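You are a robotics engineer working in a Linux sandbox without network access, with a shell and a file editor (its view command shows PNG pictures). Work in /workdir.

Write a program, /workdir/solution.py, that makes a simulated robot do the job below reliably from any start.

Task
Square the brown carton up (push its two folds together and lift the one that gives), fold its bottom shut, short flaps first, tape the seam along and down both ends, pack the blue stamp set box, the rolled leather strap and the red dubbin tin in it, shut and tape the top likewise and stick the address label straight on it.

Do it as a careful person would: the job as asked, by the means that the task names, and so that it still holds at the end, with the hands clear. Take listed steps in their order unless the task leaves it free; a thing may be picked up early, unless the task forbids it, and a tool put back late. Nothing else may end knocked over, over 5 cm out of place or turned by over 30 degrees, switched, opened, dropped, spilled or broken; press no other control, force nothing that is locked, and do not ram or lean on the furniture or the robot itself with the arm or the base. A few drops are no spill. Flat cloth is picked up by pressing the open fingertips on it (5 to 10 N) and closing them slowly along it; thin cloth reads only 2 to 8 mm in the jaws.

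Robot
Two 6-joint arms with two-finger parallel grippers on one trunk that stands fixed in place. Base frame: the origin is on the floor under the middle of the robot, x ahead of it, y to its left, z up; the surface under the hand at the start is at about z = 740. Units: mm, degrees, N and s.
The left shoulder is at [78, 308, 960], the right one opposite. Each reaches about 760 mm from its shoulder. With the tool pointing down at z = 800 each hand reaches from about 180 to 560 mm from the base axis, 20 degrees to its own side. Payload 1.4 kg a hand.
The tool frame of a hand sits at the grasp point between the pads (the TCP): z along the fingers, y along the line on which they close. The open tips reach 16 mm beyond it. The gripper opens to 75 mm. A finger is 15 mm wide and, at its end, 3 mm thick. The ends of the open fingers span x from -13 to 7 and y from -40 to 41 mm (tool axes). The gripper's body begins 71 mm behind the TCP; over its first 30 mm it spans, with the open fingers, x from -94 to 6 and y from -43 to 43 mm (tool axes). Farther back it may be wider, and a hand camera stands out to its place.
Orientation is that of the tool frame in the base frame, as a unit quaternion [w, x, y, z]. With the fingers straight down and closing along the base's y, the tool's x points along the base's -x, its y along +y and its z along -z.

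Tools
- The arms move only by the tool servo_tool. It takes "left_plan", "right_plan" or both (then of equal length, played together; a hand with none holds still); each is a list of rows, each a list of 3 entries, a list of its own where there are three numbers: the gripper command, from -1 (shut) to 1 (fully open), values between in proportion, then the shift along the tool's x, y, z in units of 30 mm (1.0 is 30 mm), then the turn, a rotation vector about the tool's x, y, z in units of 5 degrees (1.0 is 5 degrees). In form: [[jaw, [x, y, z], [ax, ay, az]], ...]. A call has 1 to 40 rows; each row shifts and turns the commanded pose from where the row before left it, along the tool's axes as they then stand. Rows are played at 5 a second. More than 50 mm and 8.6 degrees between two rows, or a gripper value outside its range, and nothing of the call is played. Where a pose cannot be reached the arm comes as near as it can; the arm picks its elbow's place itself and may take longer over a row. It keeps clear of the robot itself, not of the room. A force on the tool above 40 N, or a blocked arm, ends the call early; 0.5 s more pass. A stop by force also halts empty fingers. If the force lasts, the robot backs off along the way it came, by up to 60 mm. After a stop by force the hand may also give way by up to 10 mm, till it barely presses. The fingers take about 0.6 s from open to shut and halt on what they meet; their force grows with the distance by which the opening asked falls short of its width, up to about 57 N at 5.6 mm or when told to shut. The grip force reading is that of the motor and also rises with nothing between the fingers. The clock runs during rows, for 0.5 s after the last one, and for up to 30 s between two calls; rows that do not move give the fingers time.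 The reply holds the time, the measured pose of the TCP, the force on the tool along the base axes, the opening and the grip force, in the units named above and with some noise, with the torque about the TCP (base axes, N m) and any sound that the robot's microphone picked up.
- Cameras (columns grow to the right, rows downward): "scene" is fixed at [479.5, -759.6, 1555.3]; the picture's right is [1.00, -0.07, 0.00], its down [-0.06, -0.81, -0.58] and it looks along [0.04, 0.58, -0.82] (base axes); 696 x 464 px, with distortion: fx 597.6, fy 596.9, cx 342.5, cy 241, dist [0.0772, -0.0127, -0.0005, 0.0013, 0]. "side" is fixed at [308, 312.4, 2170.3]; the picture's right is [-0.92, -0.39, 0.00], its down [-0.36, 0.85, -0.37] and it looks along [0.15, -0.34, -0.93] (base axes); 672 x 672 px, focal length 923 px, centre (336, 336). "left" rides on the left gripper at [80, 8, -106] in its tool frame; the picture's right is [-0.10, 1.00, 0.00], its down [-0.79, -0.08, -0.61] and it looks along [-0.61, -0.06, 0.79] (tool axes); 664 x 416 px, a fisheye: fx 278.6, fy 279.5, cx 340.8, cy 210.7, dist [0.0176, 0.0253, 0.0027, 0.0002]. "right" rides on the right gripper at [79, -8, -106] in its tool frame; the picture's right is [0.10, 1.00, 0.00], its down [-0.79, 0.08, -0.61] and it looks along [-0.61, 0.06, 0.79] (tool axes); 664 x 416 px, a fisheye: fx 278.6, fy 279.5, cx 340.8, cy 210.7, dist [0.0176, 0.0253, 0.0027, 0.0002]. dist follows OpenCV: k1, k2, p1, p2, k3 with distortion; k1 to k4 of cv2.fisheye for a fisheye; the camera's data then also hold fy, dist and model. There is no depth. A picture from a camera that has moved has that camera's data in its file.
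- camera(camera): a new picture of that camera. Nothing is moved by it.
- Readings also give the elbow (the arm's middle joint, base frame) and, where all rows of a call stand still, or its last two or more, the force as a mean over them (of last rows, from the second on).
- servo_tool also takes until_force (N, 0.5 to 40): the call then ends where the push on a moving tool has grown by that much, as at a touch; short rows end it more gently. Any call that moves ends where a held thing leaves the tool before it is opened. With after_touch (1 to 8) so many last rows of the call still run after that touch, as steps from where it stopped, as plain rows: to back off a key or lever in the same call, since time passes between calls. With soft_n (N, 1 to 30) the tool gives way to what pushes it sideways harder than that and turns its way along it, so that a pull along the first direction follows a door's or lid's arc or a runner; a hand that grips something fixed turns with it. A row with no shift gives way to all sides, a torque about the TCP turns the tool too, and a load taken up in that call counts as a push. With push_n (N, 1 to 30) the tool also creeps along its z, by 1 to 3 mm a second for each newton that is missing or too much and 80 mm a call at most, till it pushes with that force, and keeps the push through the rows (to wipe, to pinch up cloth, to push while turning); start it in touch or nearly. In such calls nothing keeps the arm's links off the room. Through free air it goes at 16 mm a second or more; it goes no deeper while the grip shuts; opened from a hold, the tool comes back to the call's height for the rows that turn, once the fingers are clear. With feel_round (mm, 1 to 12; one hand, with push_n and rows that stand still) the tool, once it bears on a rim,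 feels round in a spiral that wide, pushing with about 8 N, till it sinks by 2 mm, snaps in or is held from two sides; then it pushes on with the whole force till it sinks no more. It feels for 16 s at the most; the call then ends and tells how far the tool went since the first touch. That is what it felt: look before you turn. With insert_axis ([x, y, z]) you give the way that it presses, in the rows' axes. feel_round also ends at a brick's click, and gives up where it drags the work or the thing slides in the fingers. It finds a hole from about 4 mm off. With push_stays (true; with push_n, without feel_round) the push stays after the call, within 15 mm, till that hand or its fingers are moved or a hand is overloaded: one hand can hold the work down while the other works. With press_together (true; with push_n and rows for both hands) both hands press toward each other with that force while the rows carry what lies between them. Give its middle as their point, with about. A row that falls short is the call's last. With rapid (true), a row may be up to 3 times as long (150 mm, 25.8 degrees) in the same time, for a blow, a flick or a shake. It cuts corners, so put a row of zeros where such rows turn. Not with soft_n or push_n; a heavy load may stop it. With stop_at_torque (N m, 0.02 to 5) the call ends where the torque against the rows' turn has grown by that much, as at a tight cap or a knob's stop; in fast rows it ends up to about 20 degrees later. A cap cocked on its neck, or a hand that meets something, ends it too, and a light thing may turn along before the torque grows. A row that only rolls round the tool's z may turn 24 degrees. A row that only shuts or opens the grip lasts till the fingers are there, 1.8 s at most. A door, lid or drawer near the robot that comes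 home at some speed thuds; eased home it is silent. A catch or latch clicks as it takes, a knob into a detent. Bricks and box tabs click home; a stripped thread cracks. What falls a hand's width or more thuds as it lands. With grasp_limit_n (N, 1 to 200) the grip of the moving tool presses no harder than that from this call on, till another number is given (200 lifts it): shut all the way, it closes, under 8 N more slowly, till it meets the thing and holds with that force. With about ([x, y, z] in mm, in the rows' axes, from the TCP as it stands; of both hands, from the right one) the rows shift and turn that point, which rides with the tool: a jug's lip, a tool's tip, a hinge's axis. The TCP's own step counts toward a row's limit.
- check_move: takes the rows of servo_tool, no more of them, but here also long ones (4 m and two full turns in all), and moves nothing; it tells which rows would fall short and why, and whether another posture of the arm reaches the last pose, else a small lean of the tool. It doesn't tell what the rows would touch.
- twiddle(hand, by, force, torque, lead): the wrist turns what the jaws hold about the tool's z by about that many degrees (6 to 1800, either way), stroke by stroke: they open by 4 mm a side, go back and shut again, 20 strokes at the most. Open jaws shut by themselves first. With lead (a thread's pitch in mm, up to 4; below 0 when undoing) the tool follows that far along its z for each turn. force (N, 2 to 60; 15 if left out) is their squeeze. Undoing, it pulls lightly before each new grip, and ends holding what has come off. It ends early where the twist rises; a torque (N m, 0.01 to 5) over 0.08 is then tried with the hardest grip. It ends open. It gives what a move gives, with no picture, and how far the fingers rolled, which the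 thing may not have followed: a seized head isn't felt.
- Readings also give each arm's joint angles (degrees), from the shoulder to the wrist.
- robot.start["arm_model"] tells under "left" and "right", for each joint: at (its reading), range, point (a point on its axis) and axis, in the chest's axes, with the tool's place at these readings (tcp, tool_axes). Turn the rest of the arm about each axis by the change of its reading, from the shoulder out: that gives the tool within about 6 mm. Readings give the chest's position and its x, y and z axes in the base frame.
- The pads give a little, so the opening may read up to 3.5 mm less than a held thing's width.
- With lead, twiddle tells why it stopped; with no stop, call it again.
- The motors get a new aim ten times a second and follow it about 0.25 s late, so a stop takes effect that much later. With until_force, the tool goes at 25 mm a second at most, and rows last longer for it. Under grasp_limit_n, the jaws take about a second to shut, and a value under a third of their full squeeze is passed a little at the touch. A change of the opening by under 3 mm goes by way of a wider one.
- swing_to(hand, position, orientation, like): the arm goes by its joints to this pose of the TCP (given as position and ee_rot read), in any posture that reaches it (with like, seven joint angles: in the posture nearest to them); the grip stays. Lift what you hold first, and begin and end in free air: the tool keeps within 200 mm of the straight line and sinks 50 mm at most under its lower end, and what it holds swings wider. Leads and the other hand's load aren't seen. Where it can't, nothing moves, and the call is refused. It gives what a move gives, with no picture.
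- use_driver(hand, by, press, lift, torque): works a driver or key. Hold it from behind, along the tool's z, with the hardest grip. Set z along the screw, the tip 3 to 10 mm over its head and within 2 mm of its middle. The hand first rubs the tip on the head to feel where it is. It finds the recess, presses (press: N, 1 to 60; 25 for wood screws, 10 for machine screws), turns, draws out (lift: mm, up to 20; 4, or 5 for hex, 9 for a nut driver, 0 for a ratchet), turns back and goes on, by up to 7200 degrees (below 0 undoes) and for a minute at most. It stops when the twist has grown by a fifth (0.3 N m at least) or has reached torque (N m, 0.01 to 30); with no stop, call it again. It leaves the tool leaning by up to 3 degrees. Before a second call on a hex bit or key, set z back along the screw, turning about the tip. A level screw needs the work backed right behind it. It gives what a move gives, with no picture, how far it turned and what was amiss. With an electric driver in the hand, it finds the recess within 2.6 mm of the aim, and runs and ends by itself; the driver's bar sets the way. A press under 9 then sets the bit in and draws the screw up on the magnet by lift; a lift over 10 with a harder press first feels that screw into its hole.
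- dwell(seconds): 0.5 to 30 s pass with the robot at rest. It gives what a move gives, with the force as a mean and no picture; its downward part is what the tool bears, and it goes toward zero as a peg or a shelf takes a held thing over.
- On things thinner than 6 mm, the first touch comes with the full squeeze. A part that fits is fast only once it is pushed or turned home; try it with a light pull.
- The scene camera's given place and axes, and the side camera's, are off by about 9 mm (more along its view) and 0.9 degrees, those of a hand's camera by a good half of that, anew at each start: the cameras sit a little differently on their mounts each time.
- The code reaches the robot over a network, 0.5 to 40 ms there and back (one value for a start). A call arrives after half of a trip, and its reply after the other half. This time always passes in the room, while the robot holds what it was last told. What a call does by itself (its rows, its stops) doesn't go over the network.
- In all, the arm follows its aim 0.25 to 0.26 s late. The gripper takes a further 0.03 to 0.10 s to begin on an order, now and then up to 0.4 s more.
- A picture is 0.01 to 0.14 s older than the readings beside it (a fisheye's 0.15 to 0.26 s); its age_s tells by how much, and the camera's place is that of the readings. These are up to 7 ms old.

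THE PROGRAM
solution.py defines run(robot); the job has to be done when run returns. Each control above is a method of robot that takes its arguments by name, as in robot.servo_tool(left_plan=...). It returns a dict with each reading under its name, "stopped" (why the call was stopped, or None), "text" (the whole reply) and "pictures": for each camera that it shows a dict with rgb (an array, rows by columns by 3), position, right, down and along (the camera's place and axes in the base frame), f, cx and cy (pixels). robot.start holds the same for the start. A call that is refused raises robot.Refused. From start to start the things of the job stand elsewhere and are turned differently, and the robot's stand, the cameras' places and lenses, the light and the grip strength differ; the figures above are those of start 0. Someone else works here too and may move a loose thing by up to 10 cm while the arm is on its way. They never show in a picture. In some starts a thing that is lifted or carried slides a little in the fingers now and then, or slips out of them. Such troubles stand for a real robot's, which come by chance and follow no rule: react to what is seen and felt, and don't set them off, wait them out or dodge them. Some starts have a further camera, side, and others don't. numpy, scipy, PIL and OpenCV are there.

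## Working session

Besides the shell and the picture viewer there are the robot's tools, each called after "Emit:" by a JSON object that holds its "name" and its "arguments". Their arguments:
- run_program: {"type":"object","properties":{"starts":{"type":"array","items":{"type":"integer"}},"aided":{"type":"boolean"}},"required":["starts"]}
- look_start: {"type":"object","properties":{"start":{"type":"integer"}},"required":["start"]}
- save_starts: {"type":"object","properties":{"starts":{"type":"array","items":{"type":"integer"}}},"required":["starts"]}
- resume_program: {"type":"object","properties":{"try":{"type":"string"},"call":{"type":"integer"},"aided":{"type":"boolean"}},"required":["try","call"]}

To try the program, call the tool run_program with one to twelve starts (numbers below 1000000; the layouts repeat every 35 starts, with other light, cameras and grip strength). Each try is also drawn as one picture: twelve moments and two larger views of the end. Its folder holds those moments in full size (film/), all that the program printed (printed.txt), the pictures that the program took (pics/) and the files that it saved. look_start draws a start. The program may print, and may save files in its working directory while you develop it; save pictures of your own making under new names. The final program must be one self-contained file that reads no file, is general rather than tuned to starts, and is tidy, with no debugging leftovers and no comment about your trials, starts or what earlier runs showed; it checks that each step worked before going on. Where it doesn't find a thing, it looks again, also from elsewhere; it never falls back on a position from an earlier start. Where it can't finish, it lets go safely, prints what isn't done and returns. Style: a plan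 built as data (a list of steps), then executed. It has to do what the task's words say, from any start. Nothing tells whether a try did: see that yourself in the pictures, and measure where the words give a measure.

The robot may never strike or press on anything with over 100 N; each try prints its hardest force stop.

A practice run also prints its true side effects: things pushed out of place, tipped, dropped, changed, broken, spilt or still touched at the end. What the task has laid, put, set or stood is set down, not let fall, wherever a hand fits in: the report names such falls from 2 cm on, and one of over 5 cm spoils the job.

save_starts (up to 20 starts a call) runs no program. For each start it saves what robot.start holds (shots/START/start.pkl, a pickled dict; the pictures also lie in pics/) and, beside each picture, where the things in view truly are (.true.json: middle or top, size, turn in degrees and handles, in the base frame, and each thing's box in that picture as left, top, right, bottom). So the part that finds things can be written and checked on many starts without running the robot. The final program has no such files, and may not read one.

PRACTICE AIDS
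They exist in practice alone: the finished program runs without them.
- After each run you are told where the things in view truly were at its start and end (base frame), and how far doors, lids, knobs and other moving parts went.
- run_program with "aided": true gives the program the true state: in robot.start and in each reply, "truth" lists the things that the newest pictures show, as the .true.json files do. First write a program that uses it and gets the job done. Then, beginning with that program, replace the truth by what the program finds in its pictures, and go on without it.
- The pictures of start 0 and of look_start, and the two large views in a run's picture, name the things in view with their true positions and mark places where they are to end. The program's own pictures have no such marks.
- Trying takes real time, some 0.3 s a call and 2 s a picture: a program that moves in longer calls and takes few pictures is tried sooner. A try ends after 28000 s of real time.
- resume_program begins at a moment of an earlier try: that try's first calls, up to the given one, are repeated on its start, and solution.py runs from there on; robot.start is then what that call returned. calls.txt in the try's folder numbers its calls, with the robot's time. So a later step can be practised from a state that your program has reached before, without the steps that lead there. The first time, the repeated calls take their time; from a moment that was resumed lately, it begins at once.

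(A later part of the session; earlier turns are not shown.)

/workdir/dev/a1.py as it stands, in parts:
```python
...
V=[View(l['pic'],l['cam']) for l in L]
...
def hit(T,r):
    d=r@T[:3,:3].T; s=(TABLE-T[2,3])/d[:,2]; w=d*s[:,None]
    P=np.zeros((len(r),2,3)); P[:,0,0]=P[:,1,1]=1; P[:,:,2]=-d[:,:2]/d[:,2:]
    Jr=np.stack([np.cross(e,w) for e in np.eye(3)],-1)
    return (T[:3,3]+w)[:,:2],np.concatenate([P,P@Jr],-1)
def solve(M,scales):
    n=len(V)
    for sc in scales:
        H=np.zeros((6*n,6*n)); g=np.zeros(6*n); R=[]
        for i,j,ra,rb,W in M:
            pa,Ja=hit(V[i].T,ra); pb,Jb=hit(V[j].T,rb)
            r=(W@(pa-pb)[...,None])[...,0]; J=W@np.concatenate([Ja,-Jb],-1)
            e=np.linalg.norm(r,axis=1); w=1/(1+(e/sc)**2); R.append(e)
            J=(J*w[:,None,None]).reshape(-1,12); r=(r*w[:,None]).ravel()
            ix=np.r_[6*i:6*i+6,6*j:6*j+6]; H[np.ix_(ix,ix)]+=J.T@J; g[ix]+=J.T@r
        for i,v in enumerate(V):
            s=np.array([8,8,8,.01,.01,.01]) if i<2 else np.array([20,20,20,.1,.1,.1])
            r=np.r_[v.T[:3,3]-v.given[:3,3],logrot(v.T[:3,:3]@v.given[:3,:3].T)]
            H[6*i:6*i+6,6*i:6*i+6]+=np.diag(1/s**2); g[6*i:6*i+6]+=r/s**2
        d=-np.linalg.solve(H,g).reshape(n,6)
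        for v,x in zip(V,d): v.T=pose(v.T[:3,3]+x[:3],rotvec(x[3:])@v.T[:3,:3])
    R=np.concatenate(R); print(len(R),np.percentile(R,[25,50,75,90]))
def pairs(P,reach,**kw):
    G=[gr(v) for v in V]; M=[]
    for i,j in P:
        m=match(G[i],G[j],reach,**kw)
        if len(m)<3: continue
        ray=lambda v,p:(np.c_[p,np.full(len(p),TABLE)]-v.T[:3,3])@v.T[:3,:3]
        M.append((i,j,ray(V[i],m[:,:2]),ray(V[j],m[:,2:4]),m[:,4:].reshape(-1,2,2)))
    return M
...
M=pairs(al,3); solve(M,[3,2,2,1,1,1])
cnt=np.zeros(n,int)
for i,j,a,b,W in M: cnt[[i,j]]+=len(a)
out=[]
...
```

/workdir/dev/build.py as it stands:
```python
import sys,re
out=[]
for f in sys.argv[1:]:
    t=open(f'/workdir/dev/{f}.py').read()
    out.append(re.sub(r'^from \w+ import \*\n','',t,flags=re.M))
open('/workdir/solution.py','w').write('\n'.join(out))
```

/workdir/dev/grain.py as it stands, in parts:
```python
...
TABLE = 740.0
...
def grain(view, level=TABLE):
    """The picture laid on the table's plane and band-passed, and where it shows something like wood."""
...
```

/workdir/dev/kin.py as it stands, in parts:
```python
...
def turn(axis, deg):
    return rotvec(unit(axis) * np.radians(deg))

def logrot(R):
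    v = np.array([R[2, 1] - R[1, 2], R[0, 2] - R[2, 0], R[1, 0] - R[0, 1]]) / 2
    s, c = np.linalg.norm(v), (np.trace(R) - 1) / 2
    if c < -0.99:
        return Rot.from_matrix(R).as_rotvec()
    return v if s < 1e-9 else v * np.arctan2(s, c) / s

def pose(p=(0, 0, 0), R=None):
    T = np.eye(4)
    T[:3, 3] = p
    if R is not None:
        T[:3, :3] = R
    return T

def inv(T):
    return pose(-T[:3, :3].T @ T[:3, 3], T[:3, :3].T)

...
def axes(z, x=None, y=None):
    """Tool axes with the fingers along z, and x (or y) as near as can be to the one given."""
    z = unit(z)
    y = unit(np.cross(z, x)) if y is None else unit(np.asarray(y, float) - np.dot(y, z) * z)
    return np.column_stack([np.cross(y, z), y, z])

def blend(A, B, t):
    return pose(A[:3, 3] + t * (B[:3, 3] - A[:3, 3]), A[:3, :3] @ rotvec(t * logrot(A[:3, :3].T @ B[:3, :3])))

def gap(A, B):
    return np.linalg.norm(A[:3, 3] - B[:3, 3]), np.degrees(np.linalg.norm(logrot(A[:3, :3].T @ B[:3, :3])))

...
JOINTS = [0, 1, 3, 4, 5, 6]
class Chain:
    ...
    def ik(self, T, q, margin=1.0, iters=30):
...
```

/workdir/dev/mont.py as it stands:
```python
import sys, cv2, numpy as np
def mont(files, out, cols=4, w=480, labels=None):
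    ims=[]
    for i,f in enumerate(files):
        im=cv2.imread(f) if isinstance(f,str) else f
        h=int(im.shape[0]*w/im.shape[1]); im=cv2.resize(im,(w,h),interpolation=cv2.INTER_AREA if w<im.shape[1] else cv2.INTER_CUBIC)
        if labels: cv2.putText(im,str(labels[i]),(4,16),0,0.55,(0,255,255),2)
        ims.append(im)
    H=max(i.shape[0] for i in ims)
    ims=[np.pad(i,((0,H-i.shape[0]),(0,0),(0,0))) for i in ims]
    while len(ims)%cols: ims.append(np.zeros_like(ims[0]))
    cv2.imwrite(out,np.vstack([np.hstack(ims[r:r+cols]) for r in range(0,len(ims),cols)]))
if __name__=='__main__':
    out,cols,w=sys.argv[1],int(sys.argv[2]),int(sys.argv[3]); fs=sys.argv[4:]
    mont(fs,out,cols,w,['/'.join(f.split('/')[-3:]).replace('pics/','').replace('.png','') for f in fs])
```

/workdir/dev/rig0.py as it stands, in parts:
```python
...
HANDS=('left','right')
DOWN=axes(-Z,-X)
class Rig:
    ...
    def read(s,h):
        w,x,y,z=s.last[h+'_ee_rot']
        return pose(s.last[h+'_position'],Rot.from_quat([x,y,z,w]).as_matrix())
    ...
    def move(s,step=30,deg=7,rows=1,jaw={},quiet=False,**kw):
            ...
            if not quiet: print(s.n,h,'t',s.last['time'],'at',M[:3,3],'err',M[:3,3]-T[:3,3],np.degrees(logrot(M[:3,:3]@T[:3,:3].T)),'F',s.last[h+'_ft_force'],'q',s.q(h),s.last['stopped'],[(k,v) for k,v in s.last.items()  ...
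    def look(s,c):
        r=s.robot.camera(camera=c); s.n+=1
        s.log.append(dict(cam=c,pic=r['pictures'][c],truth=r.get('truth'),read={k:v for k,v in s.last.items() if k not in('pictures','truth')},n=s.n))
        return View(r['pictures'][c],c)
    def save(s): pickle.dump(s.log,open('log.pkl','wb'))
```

```bash
cd /workdir; cat >> dev/grain.py <<'E'

def slide(w):
    """How a point on the table moves when its ray w is shifted."""
    P = np.tile(np.diag([1.0, 1, 0]), (len(w), 1, 1))
    P[:, :2, 2] = -w[:, :2] / w[:, 2:]
    return P

def spin(w):
    return np.stack([np.cross(e, w) for e in np.eye(3)], -1)

def tie(m, Ta, Tb):
    """Matches as rays of camera a, and weights that turn camera b's unit rays into residuals."""
    wa, wb = (np.c_[p, np.full(len(p), TABLE)] - T[:3, 3] for p, T in ((m[:, :2], Ta), (m[:, 2:4], Tb)))
    return wa @ Ta[:3, :3], m[:, 4:].reshape(-1, 2, 2) @ slide(wb)[:, :2] @ Tb[:3, :3] * np.linalg.norm(wb, axis=1)[:, None, None]

def misfit(rays, W, Ta, Tb):
    w = rays @ Ta[:3, :3].T
    w *= (TABLE - Ta[2, 3]) / w[:, 2:]
    d = Ta[:3, 3] + w - Tb[:3, 3]
    A = W @ Tb[:3, :3].T / np.linalg.norm(d, axis=1)[:, None, None]
    r = (A @ d[..., None])
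    A = A - r * (d / (d * d).sum(1, keepdims=True))[:, None]
    P = slide(w)
    return r[..., 0], np.concatenate([A @ P, A @ P @ spin(w), -A, -A @ spin(d)], -1)
E
python3 - <<'E'
s=open('dev/a1.py').read()
s=s.replace("""        for i,j,ra,rb,W in M:
            pa,Ja=hit(V[i].T,ra); pb,Jb=hit(V[j].T,rb)
            r=(W@(pa-pb)[...,None])[...,0]; J=W@np.concatenate([Ja,-Jb],-1)
""","""        for i,j,ra,W in M:
            r,J=misfit(ra,W,V[i].T,V[j].T)
""").replace("M.append((i,j,ray(V[i],m[:,:2]),ray(V[j],m[:,2:4]),m[:,4:].reshape(-1,2,2)))","M.append((i,j,*tie(m,V[i].T,V[j].T)))").replace("for i,j,a,b,W in M","for i,j,a,W in M")
open('dev/a1.py','w').write(s)
E
time python3 dev/a1.py runs/005_start6 90
```

```text
6301 [ 0.67  1.25  3.   21.65]
5909 [0.32 0.55 0.95 2.85]
17652 [0.27 0.47 0.9  2.06]
17022 [0.26 0.45 0.81 1.5 ]
2 s 1344 [ 0.22  6.75 -0.99] [-0.54 -0.69 -0.44] 
3 s 1982 [4.32 4.53 5.57] [ 0.28  0.21 -0.11] 
4 l 213 [-3.96 -6.97 -9.52] [ 1.47 -1.25  2.69] tcp [-3.31 -0.86 -7.04] tool [3.21 0.94 7.07] [-0.59 -1.83 -2.7 ] q [-44.  -5. 110.  76.  90. -13.]
5 r 792 [0.35 2.79 0.69] [-0.68  0.27  0.45] tcp [0.11 2.09 0.76] tool [ 0.98  1.85 -0.74] [ 0.72 -0.12 -0.44] q [-44.  -6. 110.  76.  90. -13.]
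7 r 1834 [-0.1  -4.58  0.35] [-0.87 -0.45  0.63] tcp [ 0.65 -5.31  0.85] tool [-0.58 -5.31 -0.86] [ 0.88 -0.44 -0.63] q [  0.   3. 102.  76.  90.  -0.]
10 r 1625 [-7.78 -2.62  8.5 ] [-0.89  0.39  0.79] tcp [-8.62 -3.21  7.84] tool [ 8.73 -3.14 -7.75] [ 0.89  0.39 -0.78] q [ 0. 26. 90. 64. 90. -0.]
13 r 1176 [11.25 -3.13  0.62] [-0.91 -0.12  0.72] tcp [11.36 -3.86  0.65] tool [-11.32  -3.95  -0.85] [ 0.92 -0.11 -0.7 ] q [  0.   6. 117.  58.  90.  -0.]
16 r 1619 [-6.41 -2.52 -0.52] [-0.94 -0.62  0.75] tcp [-5.39 -3.14  0.23] tool [ 5.41 -3.1  -0.36] [ 0.93 -0.61 -0.77] q [ 0. 26. 90. 62. 90. -0.]
19 r 1134 [-4.46 -2.57  0.77] [-0.93 -1.04  0.65] tcp [-2.67 -3.29  2.16] tool [ 2.63 -3.26 -2.25] [ 0.92 -1.03 -0.69] q [ 0. 53. 50. 75. 90. -0.]
22 r 1546 [11.89 -2.94 -1.49] [-0.91  0.14  0.67] tcp [11.54 -3.75 -1.81] tool [-11.54  -3.85   1.56] [ 0.92  0.15 -0.65] q [ 0. 27. 89. 65. 90. -0.]
25 r 792 [  2.86 -15.39  -1.3 ] [-0.77 -0.88  1.52] tcp [  4.17 -14.61  -0.18] tool [ -3.88 -14.7    0.04] [ 0.76 -0.85 -1.55] q [28. 38. 73. 69. 90. 26.]
28 r 1586 [ 1.64  6.37 -0.69] [-0.95 -0.13 -0.54] tcp [ 1.93  3.85 -0.61] tool [-1.86  3.88  0.61] [ 0.95 -0.15  0.55] q [ 0. 27. 90. 64. 90.  1.]
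31 r 1159 [2.31 8.61 0.45] [-0.93 -0.28 -0.4 ] tcp [2.85 6.33 0.77] tool [-2.72  6.39 -0.77] [ 0.93 -0.3   0.39] q [-21.  32.  81.  66.  90. -20.]
34 r 1613 [  4.12 -15.65  -0.15] [-0.89 -0.19  1.74] tcp [  4.16 -14.93  -0.06] tool [ -3.83 -15.02  -0.03] [ 0.91 -0.16 -1.73] q [-0. 27. 90. 64. 90. -1.]
37 r 1178 [-9.79 -0.26 -0.79] [-0.76  0.15  4.69] tcp [-3.91  0.47  0.14] tool [ 1.27 -3.72 -0.09] [ 0.35 -0.76 -4.68] q [ -7.  20. 100.  61.  90.  71.]
40 r 1621 [1.63 2.47 0.02] [-0.78 -0.37 -3.57] tcp [ 2.43 -4.03  0.52] tool [-2.56 -3.95 -0.51] [ 0.79 -0.4   3.57] q [ 0. 26. 90. 63. 90.  2.]
43 r 834 [0.06 2.44 2.23] [-0.76 -0.44 -3.62] tcp [5.85 0.35 1.28] tool [-1.53 -5.64 -1.34] [0.58 0.61 3.62] q [  7.  20. 100.  61.  90. -71.]
46 r 1501 [ 3.51 -8.02  0.35] [-0.92 -0.52  4.12] tcp [ 3.57 -3.94  0.88] tool [-3.45 -4.06 -0.87] [ 0.92 -0.48 -4.12] q [ 0. 27. 90. 63. 90. -2.]
49 r 1131 [-5.91 -2.16  7.96] [-1.04  4.13  0.42] tcp [-10.43  -2.43  -0.68] tool [ 9.58 -2.33 -4.25] [ 0.69  4.14 -0.83] q [  0.  12. 113.  28.  90.  -0.]
52 r 1124 [-4.95 -2.09  0.31] [-0.97 -0.88  0.26] tcp [-4.25 -2.33  2.08] tool [ 2.54 -2.29 -4.02] [ 0.7  -0.87 -0.74] q [ 0. 44. 64. 40. 90. -0.]
55 r 863 [ 9.76 -4.2   0.66] [-1.18 -0.3  -1.4 ] tcp [11.58 -7.5  -0.17] tool [ -4.77 -12.21   4.31] [1.8  0.31 0.29] q [ 16. -17. 132.  25.  81. -10.]
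58 r 786 [ 4.65 -2.6  -5.67] [-0.2  -2.28  1.84] tcp [ 9.36 -2.   -4.42] tool [-10.22  -2.57   0.26] [ 1.05 -2.22 -1.61] q [14. 41. 75. 87. 84. 10.]
61 r 186 [-3.98 -1.14  7.9 ] [-3.03  1.95 -3.3 ] tcp [ 2.28 -2.7   1.22] tool [ 1.38 -2.33 -2.58] [0.49 3.22 3.64] q [ 13.  18. 115.  32.  52. -74.]
64 r 444 [ 4.41 -5.63 -8.29] [-1.49 -2.96  3.16] tcp [ 3.19 -2.68 -6.11] tool [-2.25 -6.38  2.99] [ 1.25  0.02 -4.4 ] q [  7.  30. 105.  36.  50.   4.]
67 r 1183 [1.25 4.35 4.79] [3.04 0.36 0.63] tcp [1.3  9.79 1.46] tool [-1.67  7.03 -6.89] [-3.09  0.01 -0.45] q [  1.  27. 102.  46. 127.  -0.]
70 r 1712 [12.46 -5.71 -7.01] [-5.16 -1.63 -0.17] tcp [ 15.22 -14.66  -4.82] tool [-14.28 -14.99   6.42] [ 5.18 -1.52 -0.39] q [ -1.  -3. 108.  69.  90.  -3.]
74 l 239 [-10.19   4.39  -9.62] [ 0.17 -2.12  2.58] tcp [-5.91  8.35 -6.64] tool [6.   8.32 6.61] [-0.19 -2.14 -2.57] q [19.  6. 99. 75. 90. 18.]
77 l 352 [-12.07   1.18  -5.68] [-0.17 -2.14  1.93] tcp [-7.81  3.61 -2.61] tool [7.85 3.56 2.58] [ 0.15 -2.16 -1.91] q [28. 37. 73. 70. 90. 27.]
80 l 390 [-10.28  -3.13  -7.26] [-0.54  0.01  4.79] tcp [-4.23  3.03 -6.6 ] tool [ 7.02 -0.24  4.61] [-1.11 -0.37 -4.67] q [41. 33. 80. 48. 90.  3.]
83 l 573 [-12.46   3.91  -5.14] [0.54 1.2  3.46] tcp [-7.2   9.08 -7.77] tool [13.9   0.52 -1.08] [-1.71  1.19 -3.05] q [45. 40. 74. 27. 87. -3.]
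86 l 719 [ -5.14  -5.2  -11.19] [ 0.45 -2.62 -0.77] tcp [-3.38 -6.37 -6.16] tool [ 6.66 -2.01  6.44] [ 0.47 -1.82  2.03] q [40. 38. 81. 21. 84. 51.]
89 l 793 [ -3.04 -10.51  -8.76] [-2.9  -2.15  2.24] tcp [-0.91 -8.13 -3.72] tool [ 2.83 -8.03  2.88] [ 1.39 -2.18 -3.37] q [ 24.  43.  61.  48. 101.  22.]
real	0m21.944s
user	0m21.339s
sys	0m0.945s
```

```bash
cd /workdir; python3 - <<'E'
s=open('dev/rig0.py').read()
s=s.replace("    def look(s,c):\n","    def look(s,c):\n        if c in HANDS: s.last=s.robot.dwell(seconds=0.5); s.n+=1\n")
open('dev/rig0.py','w').write(s)
E
cat > dev/e1.py <<'E'
from rig0 import *
def O(yaw=0,pitch=0,roll=0):
    return turn(Z,yaw)@turn(Y,-pitch)@DOWN@turn(Z,roll)
def run(robot):
    g=Rig(robot)
    g.move(left=pose([200,450,980],O(30)),right=pose([200,-450,980],O(-30)),quiet=True)
    for c in ['scene','side','left','right']: g.look(c)
    for p,o in [([300,-300,980],(0,0,0)),([400,-400,900],(0,0,0)),([300,-400,900],(0,0,0)),([400,-400,900],(0,0,0)),([500,-400,880],(0,0,0)),([400,-400,900],(0,0,0)),
                ([400,-200,900],(0,0,0)),([400,-400,900],(0,0,0)),([400,-550,900],(0,0,0)),([400,-400,900],(0,0,0)),([400,-400,900],(0,0,80)),([400,-400,900],(0,0,0)),([400,-400,900],(0,0,-80)),([400,-400,900],(0,0,0)),
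                ([450,-400,900],(0,30,0)),([600,-300,900],(0,30,0)),([680,-300,900],(0,55,0)),([450,-400,950],(30,40,0)),([350,-450,900],(0,-15,0)),([500,-250,880],(70,35,0)),([500,-250,880],(70,35,90)),([400,-500,880],(-90,40,-90)),([400,-500,880],(-90,40,0)),([300,-400,980],(0,0,0))]:
        g.move(right=pose(p,O(*o)),quiet=True)
        g.look('right')
    g.move(right=pose([200,-450,980],O(-30)))
    for p,o in [([300,200,980],(0,0,0)),([400,100,900],(0,0,0)),([550,0,900],(-40,20,0)),([550,-100,900],(-50,40,0)),([550,-100,900],(-50,40,-60)),([550,-100,900],(-50,40,60)),([600,0,920],(0,40,0)),([600,200,920],(0,30,0)),([400,300,920],(0,10,0))]:
        g.move(left=pose(p,O(*o)),quiet=True)
        g.look('left')
    g.move(right=pose([330,-440,790],O(0,0,0)),jaw={'right':-1})
    for z in [765,760,755,750,745,740,735,730,730,740,750,760]:
        g.move(right=pose([330,-440,z],O(0,0,0)),step=5)
        if z in(760,730,745): g.look('right')
    g.move(right=pose([330,-440,790],O(0,0,0)))
    g.move(right=pose([330,-440,720],O(0,0,0)),until_force=5,step=5)
    print(g.last['text'])
    g.move(right=g.cmd['right'],rows=3)
    g.move(right=pose([330,-440,790],O(0,0,0)))
    g.save()
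E
python3 dev/build.py kin cam rig0 e1
```

```text
(no output)
```

Emit:
{"name": "run_program", "arguments": {"starts": [6], "aided": true}}

```text
start 6: the program ran to its end; ended at 137 s after 134 calls; force stops 1, the hardest at 48 N; side effects: none; picture: runs/006_start6/film.png
truly, at the start (base frame, mm): brown carton middle [437.0, -105.0, 742.0], turned -95.0 degrees; blue stamp set box middle [421.0, 127.0, 762.0], turned -90.0 degrees; brown carton inside top [393.0, -101.0, 828.0], turned -95.0 degrees; rolled leather strap middle [332.0, 169.0, 760.0], turned -90.0 degrees; red dubbin tin middle [333.0, 83.0, 764.0], turned -90.0 degrees; address label middle [566.0, 91.0, 815.0], turned -100.0 degrees; prize tray middle [375.0, 126.0, 746.0], turned -90.0 degrees; brown carton front bottom flap middle [344.0, -97.0, 742.0], turned to 0.0 degrees (shut 90.0, open 0.0); brown carton back bottom flap middle [328.0, -266.0, 752.0], turned to 0.0 degrees (shut 90.0, open 0.0); brown carton left bottom flap middle [351.0, -62.0, 749.0], turned to 0.0 degrees (shut 90.0, open 0.0); brown carton right bottom flap middle [329.0, -301.0, 745.0], turned to -0.0 degrees (shut 90.0, open 0.0); brown carton left wall middle [440.0, -70.0, 749.0], turned to 2.0 degrees (shut 90.0, open 0.0); brown carton back wall middle [422.0, -275.0, 752.0], turned to 178.0 degrees (shut 90.0, open 0.0); brown carton right wall middle [418.0, -310.0, 745.0], turned to 2.0 degrees (shut 90.0, open 0.0); brown carton front top flap middle [530.0, -114.0, 742.0], turned to 0.0 degrees (shut 90.0, open 0.0); brown carton left top flap middle [530.0, -79.0, 749.0], turned to 0.0 degrees (shut 90.0, open 0.0)
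truly, at the end (base frame, mm): brown carton middle [437.0, -105.0, 742.0], turned -95.0 degrees; blue stamp set box middle [421.0, 127.0, 762.0], turned -90.0 degrees; brown carton inside top [393.0, -101.0, 828.0], turned -95.0 degrees; rolled leather strap middle [332.0, 169.0, 760.0], turned -90.0 degrees; red dubbin tin middle [333.0, 83.0, 764.0], turned -90.0 degrees; address label middle [566.0, 91.0, 815.0], turned -100.0 degrees; brown carton right bottom flap middle [329.0, -301.0, 745.0], turned to -0.0 degrees (shut 90.0, open 0.0); brown carton right wall middle [418.0, -310.0, 745.0], turned to 2.0 degrees (shut 90.0, open 0.0); brown carton back bottom flap middle [328.0, -266.0, 752.0], turned to 0.0 degrees (shut 90.0, open 0.0); brown carton back wall middle [422.0, -275.0, 752.0], turned to 178.0 degrees (shut 90.0, open 0.0); red tape gun middle [515.0, -494.0, 769.0], turned 18.0 degrees; brown carton back top flap middle [515.0, -283.0, 752.0], turned to 0.0 degrees (shut 90.0, open 0.0); prize tray middle [375.0, 126.0, 746.0], turned -90.0 degrees; brown carton front bottom flap middle [344.0, -97.0, 742.0], turned to 0.0 degrees (shut 90.0, open 0.0); brown carton left bottom flap middle [351.0, -62.0, 749.0], turned to 0.0 degrees (shut 90.0, open 0.0); brown carton front top flap middle [530.0, -114.0, 742.0], turned to 0.0 degrees (shut 90.0, open 0.0)
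truly, parts that move: brown carton front bottom flap turns from 90 (shut) to 0 (open) degrees: 0 at the start, 0 to 0 on the way, 0 at the end; brown carton back bottom flap turns from 90 (shut) to 0 (open) degrees: 0 at the start, 0 to 0 on the way, 0 at the end; brown carton left bottom flap turns from 90 (shut) to 0 (open) degrees: 0 at the start, 0 to 0 on the way, 0 at the end; brown carton right bottom flap turns from 90 (shut) to 0 (open) degrees: -0 at the start, -0 to -0 on the way, -0 at the end; brown carton left wall turns from 90 (shut) to 0 (open) degrees: 2 at the start, 2 to 2 on the way, 2 at the end; brown carton back wall turns from 90 (shut) to 0 (open) degrees: 178 at the start, 178 to 178 on the way, 178 at the end; brown carton right wall turns from 90 (shut) to 0 (open) degrees: 2 at the start, 2 to 2 on the way, 2 at the end; brown carton front top flap turns from 90 (shut) to 0 (open) degrees: 0 at the start, 0 to 0 on the way, 0 at the end
4  31.7  91.2 -23.7] None [('stops so far', '1, the hardest at 48 N')]
127 right t 128.9 at [ 325.6 -440.   766.1] err [-4.4  0.  16.1] [-0.3  2.3  0. ] F [0.8, 0.3, -1.0] q [-23.8  33.7 114.   34.2  91.2 -23.7] None [('stops so far', '1, the hardest at 48 N')]
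128 right t 129.8 at [ 326.2 -440.3  775.9] err [-3.8 -0.3 15.9] [-0.3  2.2  0. ] F [-0.1, -0.1, -0.5] q [-23.7  32.3 113.5  36.2  91.2 -23.7] None [('stops so far', '1, the hardest at 48 N')]
131 right t 131.5 at [ 330.4 -442.2  805.8] err [ 0.4 -2.2 15.8] [-0.7  1.4  0. ] F [0.1, -1.0, -0.5] q [-23.8  28.3 111.3  41.4  91.2 -23.7] None [('stops so far', '1, the hardest at 48 N')]
132 right t 134.7 at [ 323.1 -438.5  756.1] err [-6.9  1.5 36.1] [-0.1  2.9  0.1] F [-2.0, 0.4, 1.7] q [-23.7  35.3 114.5  32.7  91.3 -23.8] stopped in row 13 (right hand): the force on the tool changed by as much as was asked; the commanded pose now lies on the row's line, as far along as the tool got [('stops so far', '1, the hardest at 48 N'), ('stopped in row 13 (right hand)', "the force on the tool changed by as much as was asked; the commanded pose now lies on the row's line, as far along as the tool got")]
time: 134.7
left_position: [297.7, 293.6, 947.2]
left_ee_rot: [0.038, -0.107, 0.993, 0.031]
left_ft_force: [1.2, -0.1, 0.0]
left_moment: [0.0, -0.02, -0.01]
left_width: 75.2
left_gripper_force: 0.0
left_joint angles: [1.9, -1.2, 0.0, 112.7, 64.7, 94.1, 14.1]
left_elbow: [70.2, 301.2, 1223.2]
right_position: [323.1, -438.5, 756.1]
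right_ee_rot: [-0.025, -0.001, 1.0, -0.001]
right_ft_force: [-2.0, 0.4, 1.7]
right_moment: [-0.01, 0.02, -0.01]
right_width: 0.1
right_gripper_force: 0.1
right_joint angles: [-23.7, 35.3, 0.0, 114.5, 32.7, 91.3, -23.8]
right_elbow: [217.7, -369.3, 1175.0]
right joints allow a turn about the tool's z of: [150.0, -90.0]
chest position: [0.1, -0.1, 959.9]
chest axes: [[1.0, 0.0, 0.0], [0.0, 1.0, 0.0], [0.0, 0.0, 1.0]]
stops so far: 1, the hardest at 48 N
stopped in row 13 (right hand): the force on the tool changed by as much as was asked; the commanded pose now lies on the row's line, as far along as the tool got
133 right t 135.8 at [ 323.1 -438.9  756.3] err [-6.9  1.1 36.3] [-0.2  2.6  0. ] F [1.4, -0.1, 1.6] q [-23.8  35.1 114.7  32.5  91.2 -23.7] None [('stops so far', '1, the hardest at 48 N')]
134 right t 136.9 at [ 329.7 -441.6  821.6] err [-0.3 -1.6 31.6] [-0.7  1.5  0. ] F [-0.2, 0.1, -0.5] q [-23.7  26.1 110.3  44.6  91.2 -23.7] None [('stops so far', '1, the hardest at 48 N')]
```

```bash
cd /workdir; head -12 runs/006_start6/printed.txt | cut -c1-450;  python3 dev/a1.py runs/006_start6 140 | sed 's/\[[^]]*\] \[[^]]*\] tcp/ /'
```

```text
80 right t 83.5 at [ 202.6 -453.4  980.1] err [ 2.6 -3.4  0.1] [-0.2  0.1  1. ] F [1.5, -1.4, -0.3] q [-43.9  -4.6 109.   75.5  90.1 -14.8] None []
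108 right t 115.8 at [ 325.8 -439.   791.3] err [-4.2  1.   1.3] [ 0.3  0.9 -0.9] F [-1.5, 0.9, 0.7] q [-24.3  29.2 113.9  37.9  90.  -23.3] None []
109 right t 117.3 at [ 329.7 -440.4  766.8] err [-0.3 -0.4  1.8] [ 0.2  0.5 -0.5] F [0.3, -0.9, 1.5] q [-24.2  33.  114.6  32.9  90.  -23.7] None []
110 right t 118.0 at [ 329.9 -440.4  762.1] err [-0.1 -0.4  2.1] [ 0.2  0.5 -0.5] F [0.3, 0.1, 0.3] q [-24.1  33.7 114.9  31.8  90.  -23.7] None []
113 right t 119.7 at [ 329.7 -440.3  757.3] err [-0.3 -0.3  2.3] [ 0.2  0.3 -0.5] F [-0.3, 0.3, 1.5] q [-24.1  34.4 115.1  30.9  90.  -23.7] None []
114 right t 120.4 at [ 329.7 -440.3  754.6] err [-0.3 -0.3  4.6] [ 0.2  0.3 -0.5] F [0.1, 0.1, 12.2] q [-24.1  34.9 115.1  30.5  90.  -23.7] None []
115 right t 121.1 at [ 328.9 -440.4  753.8] err [-1.1 -0.4  8.8] [ 0.1  0.6 -0.5] F [0.9, -0.4, 23.2] q [-24.1  35.1 115.1  30.5  90.2 -23.7] None []
118 right t 122.8 at [ 325.1 -439.2  750.5] err [-4.9  0.8 10.5] [ 0.   1.6 -0.3] F [2.4, 0.5, 30.0] q [-24.   35.7 115.3  30.5  90.6 -23.7] None []
119 right t 123.5 at [ 324.3 -439.3  748.7] err [-5.7  0.7 13.7] [ 0.   2.1 -0.2] F [0.5, 1.5, 39.1] q [-23.9  36.2 115.   30.7  90.9 -23.7] None []
120 right t 124.3 at [ 328.6 -442.3  754.1] err [-1.4 -2.3 24.1] [-0.8  1.4 -0.1] F [2.0, -0.7, 18.1] q [-23.9  35.4 114.5  31.1  91.3 -23.8] stopped in row 1 (right hand): the force on the tool passed its limit at 48 N (the readings are from after the stop); the commanded pose is now the measured one [('stops so far', '1, the hardest at 48 N'), ('stopped in row 1 (right hand)', 'the force on the tool passed its limit at 48 N (the readings are fr
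123 right t 126.0 at [ 328.3 -442.2  754.1] err [-1.7 -2.2 24.1] [-0.7  1.5 -0.1] F [1.7, 0.4, 18.6] q [-23.9  35.4 114.5  31.2  91.3 -23.8] None [('stops so far', '1, the hardest at 48 N')]
126 right t 128.0 at [ 328.2 -441.4  756.5] err [-1.8 -1.4 16.5] [-0.6  1.6  0. ] F [0.5, 0.4, -1.8] q [-23.7  35.1 114.4  31.7  91.2 -23.7] None [('stops so far', '1, the hardest at 48 N')]
8269 [ 0.57  1.04  2.59 17.13]
7433 [0.32 0.55 1.   3.81]
27655 [0.25 0.43 0.76 1.55]
27191 [0.25 0.44 0.77 1.38]
2 s 1651 [-0.84  8.07 -0.88] [-0.55 -0.69 -0.49] 
3 s 2466 [3.12 5.4  5.52] [ 0.27  0.19 -0.16] 
5 l 261   [-5.53  6.24 -7.62] tool [1.55 8.18 7.64] [-0.71 -1.65 -2.08] q [-44.  -6. 110.  76.  90. -14.]
7 r 1065   [-2.3  -2.54 -0.1 ] tool [ 0.7  -3.35  0.1 ] [ 0.73 -0.32 -0.58] q [-44.  -6. 110.  76.  90. -13.]
10 r 2356   [ 1.67 -3.1   0.94] tool [-1.62 -3.12 -0.96] [ 0.88 -0.46 -0.65] q [  0.   3. 102.  76.  90.  -0.]
13 r 2258   [ 1.26 -2.77  0.69] tool [-1.28 -2.76 -0.7 ] [ 0.85 -0.14 -0.56] q [-14.  29.  86.  65.  90. -14.]
16 r 1756   [ 1.72 -2.41  0.41] tool [-1.74 -2.4  -0.43] [ 0.85 -0.13 -0.64] q [-19.  10. 113.  58.  90. -18.]
19 r 2244   [ 1.71 -3.96  0.85] tool [-1.68 -3.98 -0.82] [ 0.86 -0.25 -0.47] q [-15.  29.  86.  65.  90. -15.]
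22 r 1614   [ 2.07 -4.34  0.59] tool [-2.04 -4.36 -0.57] [ 0.89 -0.15 -0.44] q [-12.  58.  42.  80.  90. -12.]
25 r 2185   [ 1.45 -2.56 -0.17] tool [-1.48 -2.54  0.15] [ 0.82 -0.03 -0.62] q [-14.  30.  85.  66.  90. -14.]
28 r 915   [ 2.58 -2.54  0.46] tool [-2.56 -2.56 -0.46] [ 0.82 -0.53 -0.59] q [15. 29. 86. 65. 90. 14.]
31 r 2242   [ 1.67 -3.78  0.72] tool [-1.71 -3.76 -0.7 ] [ 0.89 -0.26 -0.42] q [-14.  29.  86.  64.  90. -14.]
34 r 1414   [ 1.2  -3.73  0.34] tool [-1.24 -3.72 -0.31] [ 0.8   0.01 -0.44] q [-33.  44.  61.  74.  90. -32.]
37 r 2191   [ 1.7  -3.14 -0.03] tool [-1.68 -3.15  0.  ] [ 0.83 -0.04 -0.61] q [-14.  30.  86.  65.  90. -15.]
40 r 1852   [-4.76  0.93 -0.53] tool [ 1.8 -4.5  0.6] [ 0.41 -0.58 -0.84] q [-22.  26.  92.  63.  90.  57.]
43 r 2232   [ 1.3  -4.25  0.44] tool [-1.34 -4.24 -0.44] [ 0.88 -0.13 -0.34] q [-15.  30.  86.  65.  90. -14.]
46 r 1052   [5.77 1.43 0.16] tool [-2.46 -5.41 -0.23] [ 0.55  0.6  -0.33] q [ -9.  20.  99.  61.  90. -89.]
49 r 2197   [ 2.12 -2.67  0.65] tool [-2.08 -2.7  -0.64] [ 0.84 -0.24 -0.71] q [-14.  29.  86.  65.  90. -15.]
52 r 1575   [ 0.17 -2.81  0.6 ] tool [-0.42 -2.82 -0.45] [ 0.8   0.21 -0.67] q [-16.  14. 109.  28.  82. -15.]
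55 r 1332   [ 0.64 -2.79  0.53] tool [-0.79 -2.79 -0.15] [ 0.72 -0.   -0.63] q [-0. 44. 64. 41. 89. -1.]
58 r 223   [ 0.48 -1.84 -0.45] tool [ 0.1  -1.85  0.64] [ 0.7   0.15 -0.67] q [-0. 45. 75.  6. 89. -1.]
61 r 1062   [ 2.26 -2.73  0.84] tool [-1.01 -3.49 -0.22] [ 0.76  0.58 -0.43] q [-22.  12. 103.  38.  60. -44.]
64 r 1655   [ 3.52 -3.01 -0.7 ] tool [-3.54 -3.05 -0.2 ] [ 0.95 -0.5  -0.7 ] q [-22.  36.  80.  78.  95. -22.]
67 r 726   [ 5.98 -0.81  1.42] tool [-1.91 -5.88 -0.43] [ 0.55  0.88 -0.39] q [ -1.  32.  88.  47.  58. -67.]
70 r 704   [-0.21 -1.97 -4.19] tool [-0.43 -3.96  2.37] [ 1.05 -0.19 -0.77] q [-7. 42. 77. 52. 57. 15.]
73 r 1776   [ 1.72 -0.62  4.06] tool [-1.71 -3.06 -2.75] [ 0.54 -0.11 -0.45] q [-14.  31.  98.  40. 128. -17.]
76 r 1004   [-5.09  3.05  0.76] tool [ 1.97 -5.07 -2.5 ] [ 0.07 -0.39 -0.71] q [-20.  21. 107.  37. 128.  63.]
79 r 2357   [ 1.06 -4.28  0.91] tool [-1.11 -4.28 -0.88] [ 0.97 -0.26 -0.34] q [-19.   7.  98.  76.  90. -19.]
83 l 278   [-2.78  0.39 -6.73] tool [2.77 0.42 6.74] [-0.01 -2.43 -2.05] q [19.  6. 98. 76. 90. 19.]
86 l 375   [-2.29 -0.63 -7.27] tool [ 2.27 -0.58  7.28] [ 0.22 -2.37 -2.21] q [27. 38. 71. 70. 90. 27.]
89 l 622   [ 0.93 -1.69 -2.95] tool [-0.86 -1.01  3.26] [-0.75 -2.75 -2.24] q [31. 66. 19. 81. 90.  4.]
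92 l 798   [-2.26 -2.62 -6.46] tool [ 3.8  -3.15  5.41] [-0.81 -1.52 -1.94] q [38. 57. 44. 46. 88.  2.]
95 l 1122   [-1.9  -6.26 -5.43] tool [ 5.71 -1.98  5.98] [ 1.01 -1.84 -1.7 ] q [33. 51. 59. 37. 86. 58.]
98 l 787   [ 0.74  1.1  -5.45] tool [ 2.93 -1.79  4.43] [-1.39  0.25 -2.19] q [ 42.  50.  59.  37.  90. -54.]
101 l 961   [-1.16 -2.79 -4.03] tool [ 3.63 -2.64  2.29] [ 0.81 -2.07 -2.66] q [ 32.  56.  40.  60. 115.  38.]
104 l 494   [-0.2   0.24 -4.45] tool [1.93 0.03 4.02] [ 0.15 -1.99 -2.43] q [ 10.  30.  80.  49. 102.  20.]
107 l 264   [-1.56  2.48 -6.05] tool [1.51 2.45 6.08] [-0.18 -2.37 -2.27] q [  2.  -1. 113.  65.  94.  14.]
112 r 896   [ 1.49 -4.28  0.64] tool [-1.52 -4.27 -0.65] [ 0.93 -0.05 -0.34] q [-24.  34. 115.  32.  90. -24.]
117 r 798   [ 3.48 -4.41  2.55] tool [-3.47 -4.39 -2.59] [ 1.11 -0.36 -0.48] q [-24.  35. 115.  30.  90. -24.]
122 r 797   [ 3.52 -3.34  1.78] tool [-3.48 -3.36 -1.84] [ 1.06 -0.28 -0.69] q [-24.  35. 114.  31.  91. -24.]
125 r 798   [ 3.53 -3.3   1.81] tool [-3.49 -3.32 -1.87] [ 1.05 -0.29 -0.69] q [-24.  35. 114.  31.  91. -24.]
130 r 1027   [ 2.3  -3.9  -0.31] tool [-2.31 -3.9   0.23] [ 0.94 -0.15 -0.59] q [-24.  32. 114.  36.  91. -24.]
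```

```bash
cd /workdir
cat > dev/rig0.py <<'E'
import pickle, time
from kin import *
from cam import *
np.set_printoptions(precision=1,suppress=True,linewidth=200)
HANDS=('left','right')
DOWN=axes(-Z,-X)
STATE=None
def O(yaw=0,pitch=0,roll=0):
    return turn(Z,yaw)@turn(Y,-pitch)@DOWN@turn(Z,roll)
def tip(p,R,off=(-2,0,16)):
    return pose(np.asarray(p,float)-R@np.array(off,float),R)
class Rig:
    def __init__(s, robot):
        s.robot=robot; s.last=robot.start; s.log=[]; s.n=0; s.states={}; s.track=[]
        if STATE: s.__dict__.update(STATE)
        else:
            s.cmd={h:s.read(h) for h in HANDS}; s.jaw={h:1.0 for h in HANDS}; s.truth={}; s.mem={}
            s.ch=pose(s.last['chest position'],np.array(s.last['chest axes']).T); s.model=s.last['arm_model']
            s.truth={t['name']:t for t in robot.start.get('truth',[])}
        s.chain={h:Chain(s.model[h],s.ch) for h in HANDS}
    def mark(s,name=''):
        import copy
        s.last=s.robot.dwell(seconds=0.5); s.n+=1
        s.states[s.n]=copy.deepcopy({k:getattr(s,k) for k in ['cmd','jaw','truth','mem','ch','model','n']}); print('MARK',name,s.n)
    def read(s,h):
        w,x,y,z=s.last[h+'_ee_rot']
        return pose(s.last[h+'_position'],Rot.from_quat([x,y,z,w]).as_matrix())
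    def q(s,h): return np.array(s.last[h+'_joint angles'])[JOINTS]
    def move(s,step=30,deg=7,rows=1,jaw={},quiet=False,settle=0,**kw):
        goals={h:kw.pop(h) for h in HANDS if h in kw}
        for h in jaw: goals.setdefault(h,s.cmd[h])
        goals={h:(g if isinstance(g,list) else [g]) for h,g in goals.items()}
        m=max(map(len,goals.values()))
        goals={h:g+[g[-1]]*(m-len(g)) for h,g in goals.items()}
        s.jaw.update(jaw)
        P={h:[s.cmd[h]] for h in goals}
        for k in range(m):
            n=max([rows]+[int(np.ceil(max(gap(P[h][-1],T[k])[0]/step,gap(P[h][-1],T[k])[1]/deg))) for h,T in goals.items()])
            for h,T in goals.items(): P[h]+=[blend(P[h][-1],T[k],i/n) for i in range(1,n+1)]
        Q={}
        for h,p in P.items():
            q=s.q(h)
            for T in p[1:]:
                q,e=s.chain[h].ik(T,q)
                if e>1.5: raise RuntimeError(f'{h} out of reach {T[:3,3]} {q} {e}')
            Q[h]=q
        for a in range(0,len(p)-1,40):
            plans={h+'_plan':[[s.jaw[h],((inv(A)@B)[:3,3]/30).tolist(),(np.degrees(logrot(A[:3,:3].T@B[:3,:3]))/5).tolist()] for A,B in zip(p[a:a+40],p[a+1:a+41])] for h,p in P.items()}
            s.last=s.robot.servo_tool(**plans,**kw); s.n+=1
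            notes=[(k,v) for k,v in s.last.items() if ('_' not in k and k not in('stopped','text','time','pictures','truth','stops so far') and 'chest' not in k and 'allow a' not in k)]
            bad=s.last['stopped'] or any('reach' in k for k,v in notes)
            if notes: print('  !!',notes)
            if bad: break
        for h,T in goals.items():
            T=T[-1]; M=s.read(h); s.cmd[h]=M if bad else T
            s.track.append((h,Q[h],s.q(h),s.last[h+'_ft_force'],s.last[h+'_moment']))
            if not quiet and not settle: print(s.n,h[0],M[:3,3],'err',M[:3,3]-T[:3,3],np.degrees(logrot(M[:3,:3]@T[:3,:3].T)),'F',np.array(s.last[h+'_ft_force']),'w',s.last[h+'_width'],'q',s.q(h).round().astype(int),'dq',s.q(h)-Q[h])
        for k in range(settle):
            fix={h:pose(s.cmd[h][:3,3]+T[-1][:3,3]-s.read(h)[:3,3],T[-1][:3,:3]@s.read(h)[:3,:3].T@s.cmd[h][:3,:3]) for h,T in goals.items()}
            s.move(**fix,quiet=True)
        if settle and not quiet:
            for h,T in goals.items(): print(s.n,h[0],'settled',s.read(h)[:3,3],np.array(gap(s.read(h),T[-1])),'q',s.q(h).round().astype(int))
    def look(s,*cs):
        if any(c in HANDS for c in cs): s.last=s.robot.dwell(seconds=0.5); s.n+=1
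        s.seen={}
        for c in cs:
            r=s.robot.camera(camera=c); s.n+=1
            s.log.append(dict(cam=c,pic=r['pictures'][c],truth=r.get('truth'),read={k:v for k,v in s.last.items() if k not in('pictures','truth')},n=s.n))
            s.seen.update({t['name']:t for t in r.get('truth',[])})
        s.truth.update(s.seen)
        out=[]
        for k,t in sorted(s.seen.items()):
            if 'now' in t: out.append(''.join(w[:2 if w=='back' else 1] for w in k.split()[2:])+'=%d'%t['now'])
            elif k in('brown carton','red tape gun'): out.append(f"{k[-3:]} {np.array(t['centre']).astype(int)} yaw {t['yaw']} tilt {t['tilt']}")
        print('  LOOK',s.n,' '.join(out))
    def save(s):
        pickle.dump(s.log,open('log.pkl','wb')); pickle.dump(s.states,open('states.pkl','wb')); pickle.dump(s.track,open('track.pkl','wb'))
def run(robot):
    g=Rig(robot)
    try: exp(g)
    except Exception:
        import traceback; traceback.print_exc(file=__import__('sys').stdout)
    g.save()
E
cat > dev/build.py <<'E'
import sys,re,pickle,base64,glob,zlib
out=[]; state=None
for f in sys.argv[1:]:
    if ':' in f:
        r,n=f.split(':'); d=glob.glob(f'/workdir/runs/{int(r):03d}_*')[0]
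        state=pickle.load(open(d+'/states.pkl','rb'))[int(n)]; print(d); continue
    t=open(f'/workdir/dev/{f}.py').read()
    out.append(re.sub(r'^from \w+ import \*\n','',t,flags=re.M))
if state is not None: out.append('import base64,zlib\nSTATE=pickle.loads(zlib.decompress(base64.b64decode(%r)))\n'%base64.b64encode(zlib.compress(pickle.dumps(state))))
open('/workdir/solution.py','w').write('\n'.join(out))
E
cat > dev/show.py <<'E'
import pickle,sys,glob,cv2,os
from mont import mont
# show.py run cams cols width [from to]
d=sorted(glob.glob('/workdir/runs/*'))[-1] if sys.argv[1]=='-' else glob.glob(f'/workdir/runs/{int(sys.argv[1]):03d}_*')[0]
if os.path.exists('/workdir/v/a.png'): os.remove('/workdir/v/a.png')
L=pickle.load(open(d+'/log.pkl','rb'))
a,b=(int(sys.argv[5]),int(sys.argv[6])) if len(sys.argv)>5 else (0,1e9)
L=[l for l in L if l['cam'] in sys.argv[2].split(',') and a<=l['n']<=b]
mont([l['pic']['rgb'][:,:,::-1].copy() for l in L],'/workdir/v/a.png',int(sys.argv[3]),int(sys.argv[4]),[l['n'] for l in L])
E
cat > dev/e2.py <<'E'
from rig0 import *
def exp(g):
    c=g.truth['brown carton']
    # frame: x away from robot, y left, origin at the middle of the front wall on the table
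    C=pose([*c['centre'][:2],740],turn(Z,c['yaw']+90)); g.mem['C']=C
    RL=turn(X,-28)@O(0,15); RR=turn(X,20)@O(0,10)
    L=lambda y,z:C@tip([0,y,z],RL); R=lambda y,z:C@tip([0,y,z],RR)
    g.move(left=L(135,120),right=R(-305,120),jaw={'left':-1,'right':-1})
    g.move(left=L(133,20),right=R(-303,20),settle=2)
    g.look('left','right','scene','side')
    g.move(left=L(133,4),right=R(-303,3),step=5)
    g.move(left=L(118,3),right=R(-288,3),step=5)
    g.move(left=L(105,3),right=R(-275,3),step=5)
    g.look('left','right','scene','side')
    g.mark('pressed')
    for a in [6,12,20,30,45,60,75,90]:
        t=np.radians(a); pre=15 if a<40 else 5
        g.move(right=R(-120-170*np.cos(t)+pre,170*np.sin(t)-min(a,60)*.2),step=6)
        g.look('scene','side')
    g.mark('up')
    g.move(right=R(-220,150),step=6)
    g.look('scene','side')
    g.robot.dwell(seconds=10); g.n+=1
    g.look('scene','side')
E
python3 dev/build.py kin cam rig0 e2
```

```text
(no output)
```

Emit:
{"name": "run_program", "arguments": {"starts": [0], "aided": true}}

```text
start 0: the program ran to its end; ended at 0 s after 0 calls; force stops 0; side effects: none; picture: runs/007_start0/film.png
truly, at the start (base frame, mm): brown carton middle [484.0, -195.0, 742.0], turned -86.0 degrees; blue stamp set box middle [465.0, 79.0, 762.0], turned -86.0 degrees; brown carton inside top [440.0, -198.0, 828.0], turned -86.0 degrees; rolled leather strap middle [375.0, 116.0, 760.0], turned -86.0 degrees; red dubbin tin middle [380.0, 30.0, 764.0], turned -86.0 degrees; address label middle [594.0, 35.0, 815.0], turned -93.0 degrees; brown carton left bottom flap middle [392.0, -166.0, 749.0], turned to 0.0 degrees (shut 90.0, open 0.0); brown carton front bottom flap middle [391.0, -201.0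, 742.0], turned to 0.0 degrees (shut 90.0, open 0.0); brown carton left wall middle [482.0, -160.0, 749.0], turned to 2.0 degrees (shut 90.0, open 0.0); brown carton back bottom flap middle [402.0, -370.0, 752.0], turned to 0.0 degrees (shut 90.0, open 0.0); brown carton right bottom flap middle [408.0, -405.0, 745.0], turned to -0.0 degrees (shut 90.0, open 0.0); prize tray middle [419.0, 76.0, 746.0], turned -86.0 degrees; brown carton left top flap middle [572.0, -154.0, 749.0], turned to 0.0 degrees (shut 90.0, open 0.0); brown carton back wall middle [496.0, -364.0, 752.0], turned to 178.0 degrees (shut 90.0, open 0.0); brown carton front top flap middle [578.0, -188.0, 742.0], turned to 0.0 degrees (shut 90.0, open 0.0); brown carton right wall middle [498.0, -399.0, 745.0], turned to 2.0 degrees (shut 90.0, open 0.0)
truly, at the end (base frame, mm): brown carton middle [484.0, -195.0, 742.0], turned -86.0 degrees; blue stamp set box middle [465.0, 79.0, 762.0], turned -86.0 degrees; brown carton inside top [440.0, -198.0, 828.0], turned -86.0 degrees; rolled leather strap middle [375.0, 116.0, 760.0], turned -86.0 degrees; red dubbin tin middle [380.0, 30.0, 764.0], turned -86.0 degrees; address label middle [594.0, 35.0, 815.0], turned -93.0 degrees; brown carton left bottom flap middle [392.0, -166.0, 749.0], turned to 0.0 degrees (shut 90.0, open 0.0); brown carton front bottom flap middle [391.0, -201.0, 742.0], turned to 0.0 degrees (shut 90.0, open 0.0); brown carton left wall middle [482.0, -160.0, 749.0], turned to 2.0 degrees (shut 90.0, open 0.0); brown carton back bottom flap middle [402.0, -370.0, 752.0], turned to 0.0 degrees (shut 90.0, open 0.0); brown carton right bottom flap middle [408.0, -405.0, 745.0], turned to -0.0 degrees (shut 90.0, open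 0.0); prize tray middle [419.0, 76.0, 746.0], turned -86.0 degrees; brown carton left top flap middle [572.0, -154.0, 749.0], turned to 0.0 degrees (shut 90.0, open 0.0); brown carton back wall middle [496.0, -364.0, 752.0], turned to 178.0 degrees (shut 90.0, open 0.0); brown carton front top flap middle [578.0, -188.0, 742.0], turned to 0.0 degrees (shut 90.0, open 0.0); brown carton right wall middle [498.0, -399.0, 745.0], turned to 2.0 degrees (shut 90.0, open 0.0)
truly, parts that move: brown carton left bottom flap turns from 90 (shut) to 0 (open) degrees: 0 at the start, 0 to 0 on the way, 0 at the end; brown carton front bottom flap turns from 90 (shut) to 0 (open) degrees: 0 at the start, 0 to 0 on the way, 0 at the end; brown carton left wall turns from 90 (shut) to 0 (open) degrees: 2 at the start, 2 to 2 on the way, 2 at the end; brown carton back bottom flap turns from 90 (shut) to 0 (open) degrees: 0 at the start, 0 to 0 on the way, 0 at the end; brown carton right bottom flap turns from 90 (shut) to 0 (open) degrees: -0 at the start, -0 to -0 on the way, -0 at the end; brown carton left top flap turns from 90 (shut) to 0 (open) degrees: 0 at the start, 0 to 0 on the way, 0 at the end; brown carton back wall turns from 90 (shut) to 0 (open) degrees: 178 at the start, 178 to 178 on the way, 178 at the end; brown carton front top flap turns from 90 (shut) to 0 (open) degrees: 0 at the start, 0 to 0 on the way, 0 at the end
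Traceback (most recent call last):
  File "solution.py", line 227, in run
    try: exp(g)
         ~~~^^^
  File "solution.py", line 238, in exp
    g.move(left=L(135,120),right=R(-305,120),jaw={'left':-1,'right':-1})
    ~~~~~~^^^^^^^^^^^^^^^^^^^^^^^^^^^^^^^^^^^^^^^^^^^^^^^^^^^^^^^^^^^^^^
  File "solution.py", line 192, in move
    if e>1.5: raise RuntimeError(f'{h} out of reach {T[:3,3]} {q} {e}')
              ^^^^^^^^^^^^^^^^^^^^^^^^^^^^^^^^^^^^^^^^^^^^^^^^^^^^^^^^^
RuntimeError: right out of reach [ 489.1 -486.2  880.6] [-28.2  70.8  16.4  87.   69.  -30.6] 41.17866048595451
```

```bash
cd /workdir; cat $(ls -d runs/* | tail -1)/printed.txt | cut -c1-250; python3 dev/show.py - side 4 400
```

```text
Traceback (most recent call last):
  File "solution.py", line 227, in run
    try: exp(g)
         ~~~^^^
  File "solution.py", line 238, in exp
    g.move(left=L(135,120),right=R(-305,120),jaw={'left':-1,'right':-1})
    ~~~~~~^^^^^^^^^^^^^^^^^^^^^^^^^^^^^^^^^^^^^^^^^^^^^^^^^^^^^^^^^^^^^^
  File "solution.py", line 192, in move
    if e>1.5: raise RuntimeError(f'{h} out of reach {T[:3,3]} {q} {e}')
              ^^^^^^^^^^^^^^^^^^^^^^^^^^^^^^^^^^^^^^^^^^^^^^^^^^^^^^^^^
RuntimeError: right out of reach [ 489.1 -486.2  880.6] [-28.2  70.8  16.4  87.   69.  -30.6] 41.17866048595451Traceback (most recent call last):
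  File "/workdir/dev/show.py", line 9, in <module>
    mont([l['pic']['rgb'][:,:,::-1].copy() for l in L],'/workdir/v/a.png',int(sys.argv[3]),int(sys.argv[4]),[l['n'] for l in L])
    ~~~~^^^^^^^^^^^^^^^^^^^^^^^^^^^^^^^^^^^^^^^^^^^^^^^^^^^^^^^^^^^^^^^^^^^^^^^^^^^^^^^^^^^^^^^^^^^^^^^^^^^^^^^^^^^^^^^^^^^^^^^^
  File "/workdir/dev/mont.py", line 9, in mont
    H=max(i.shape[0] for i in ims)
ValueError: max() iterable argument is empty
```

View /workdir/v/a.png

```text
The path /workdir/v/a.png does not exist. Please provide a valid path.
```

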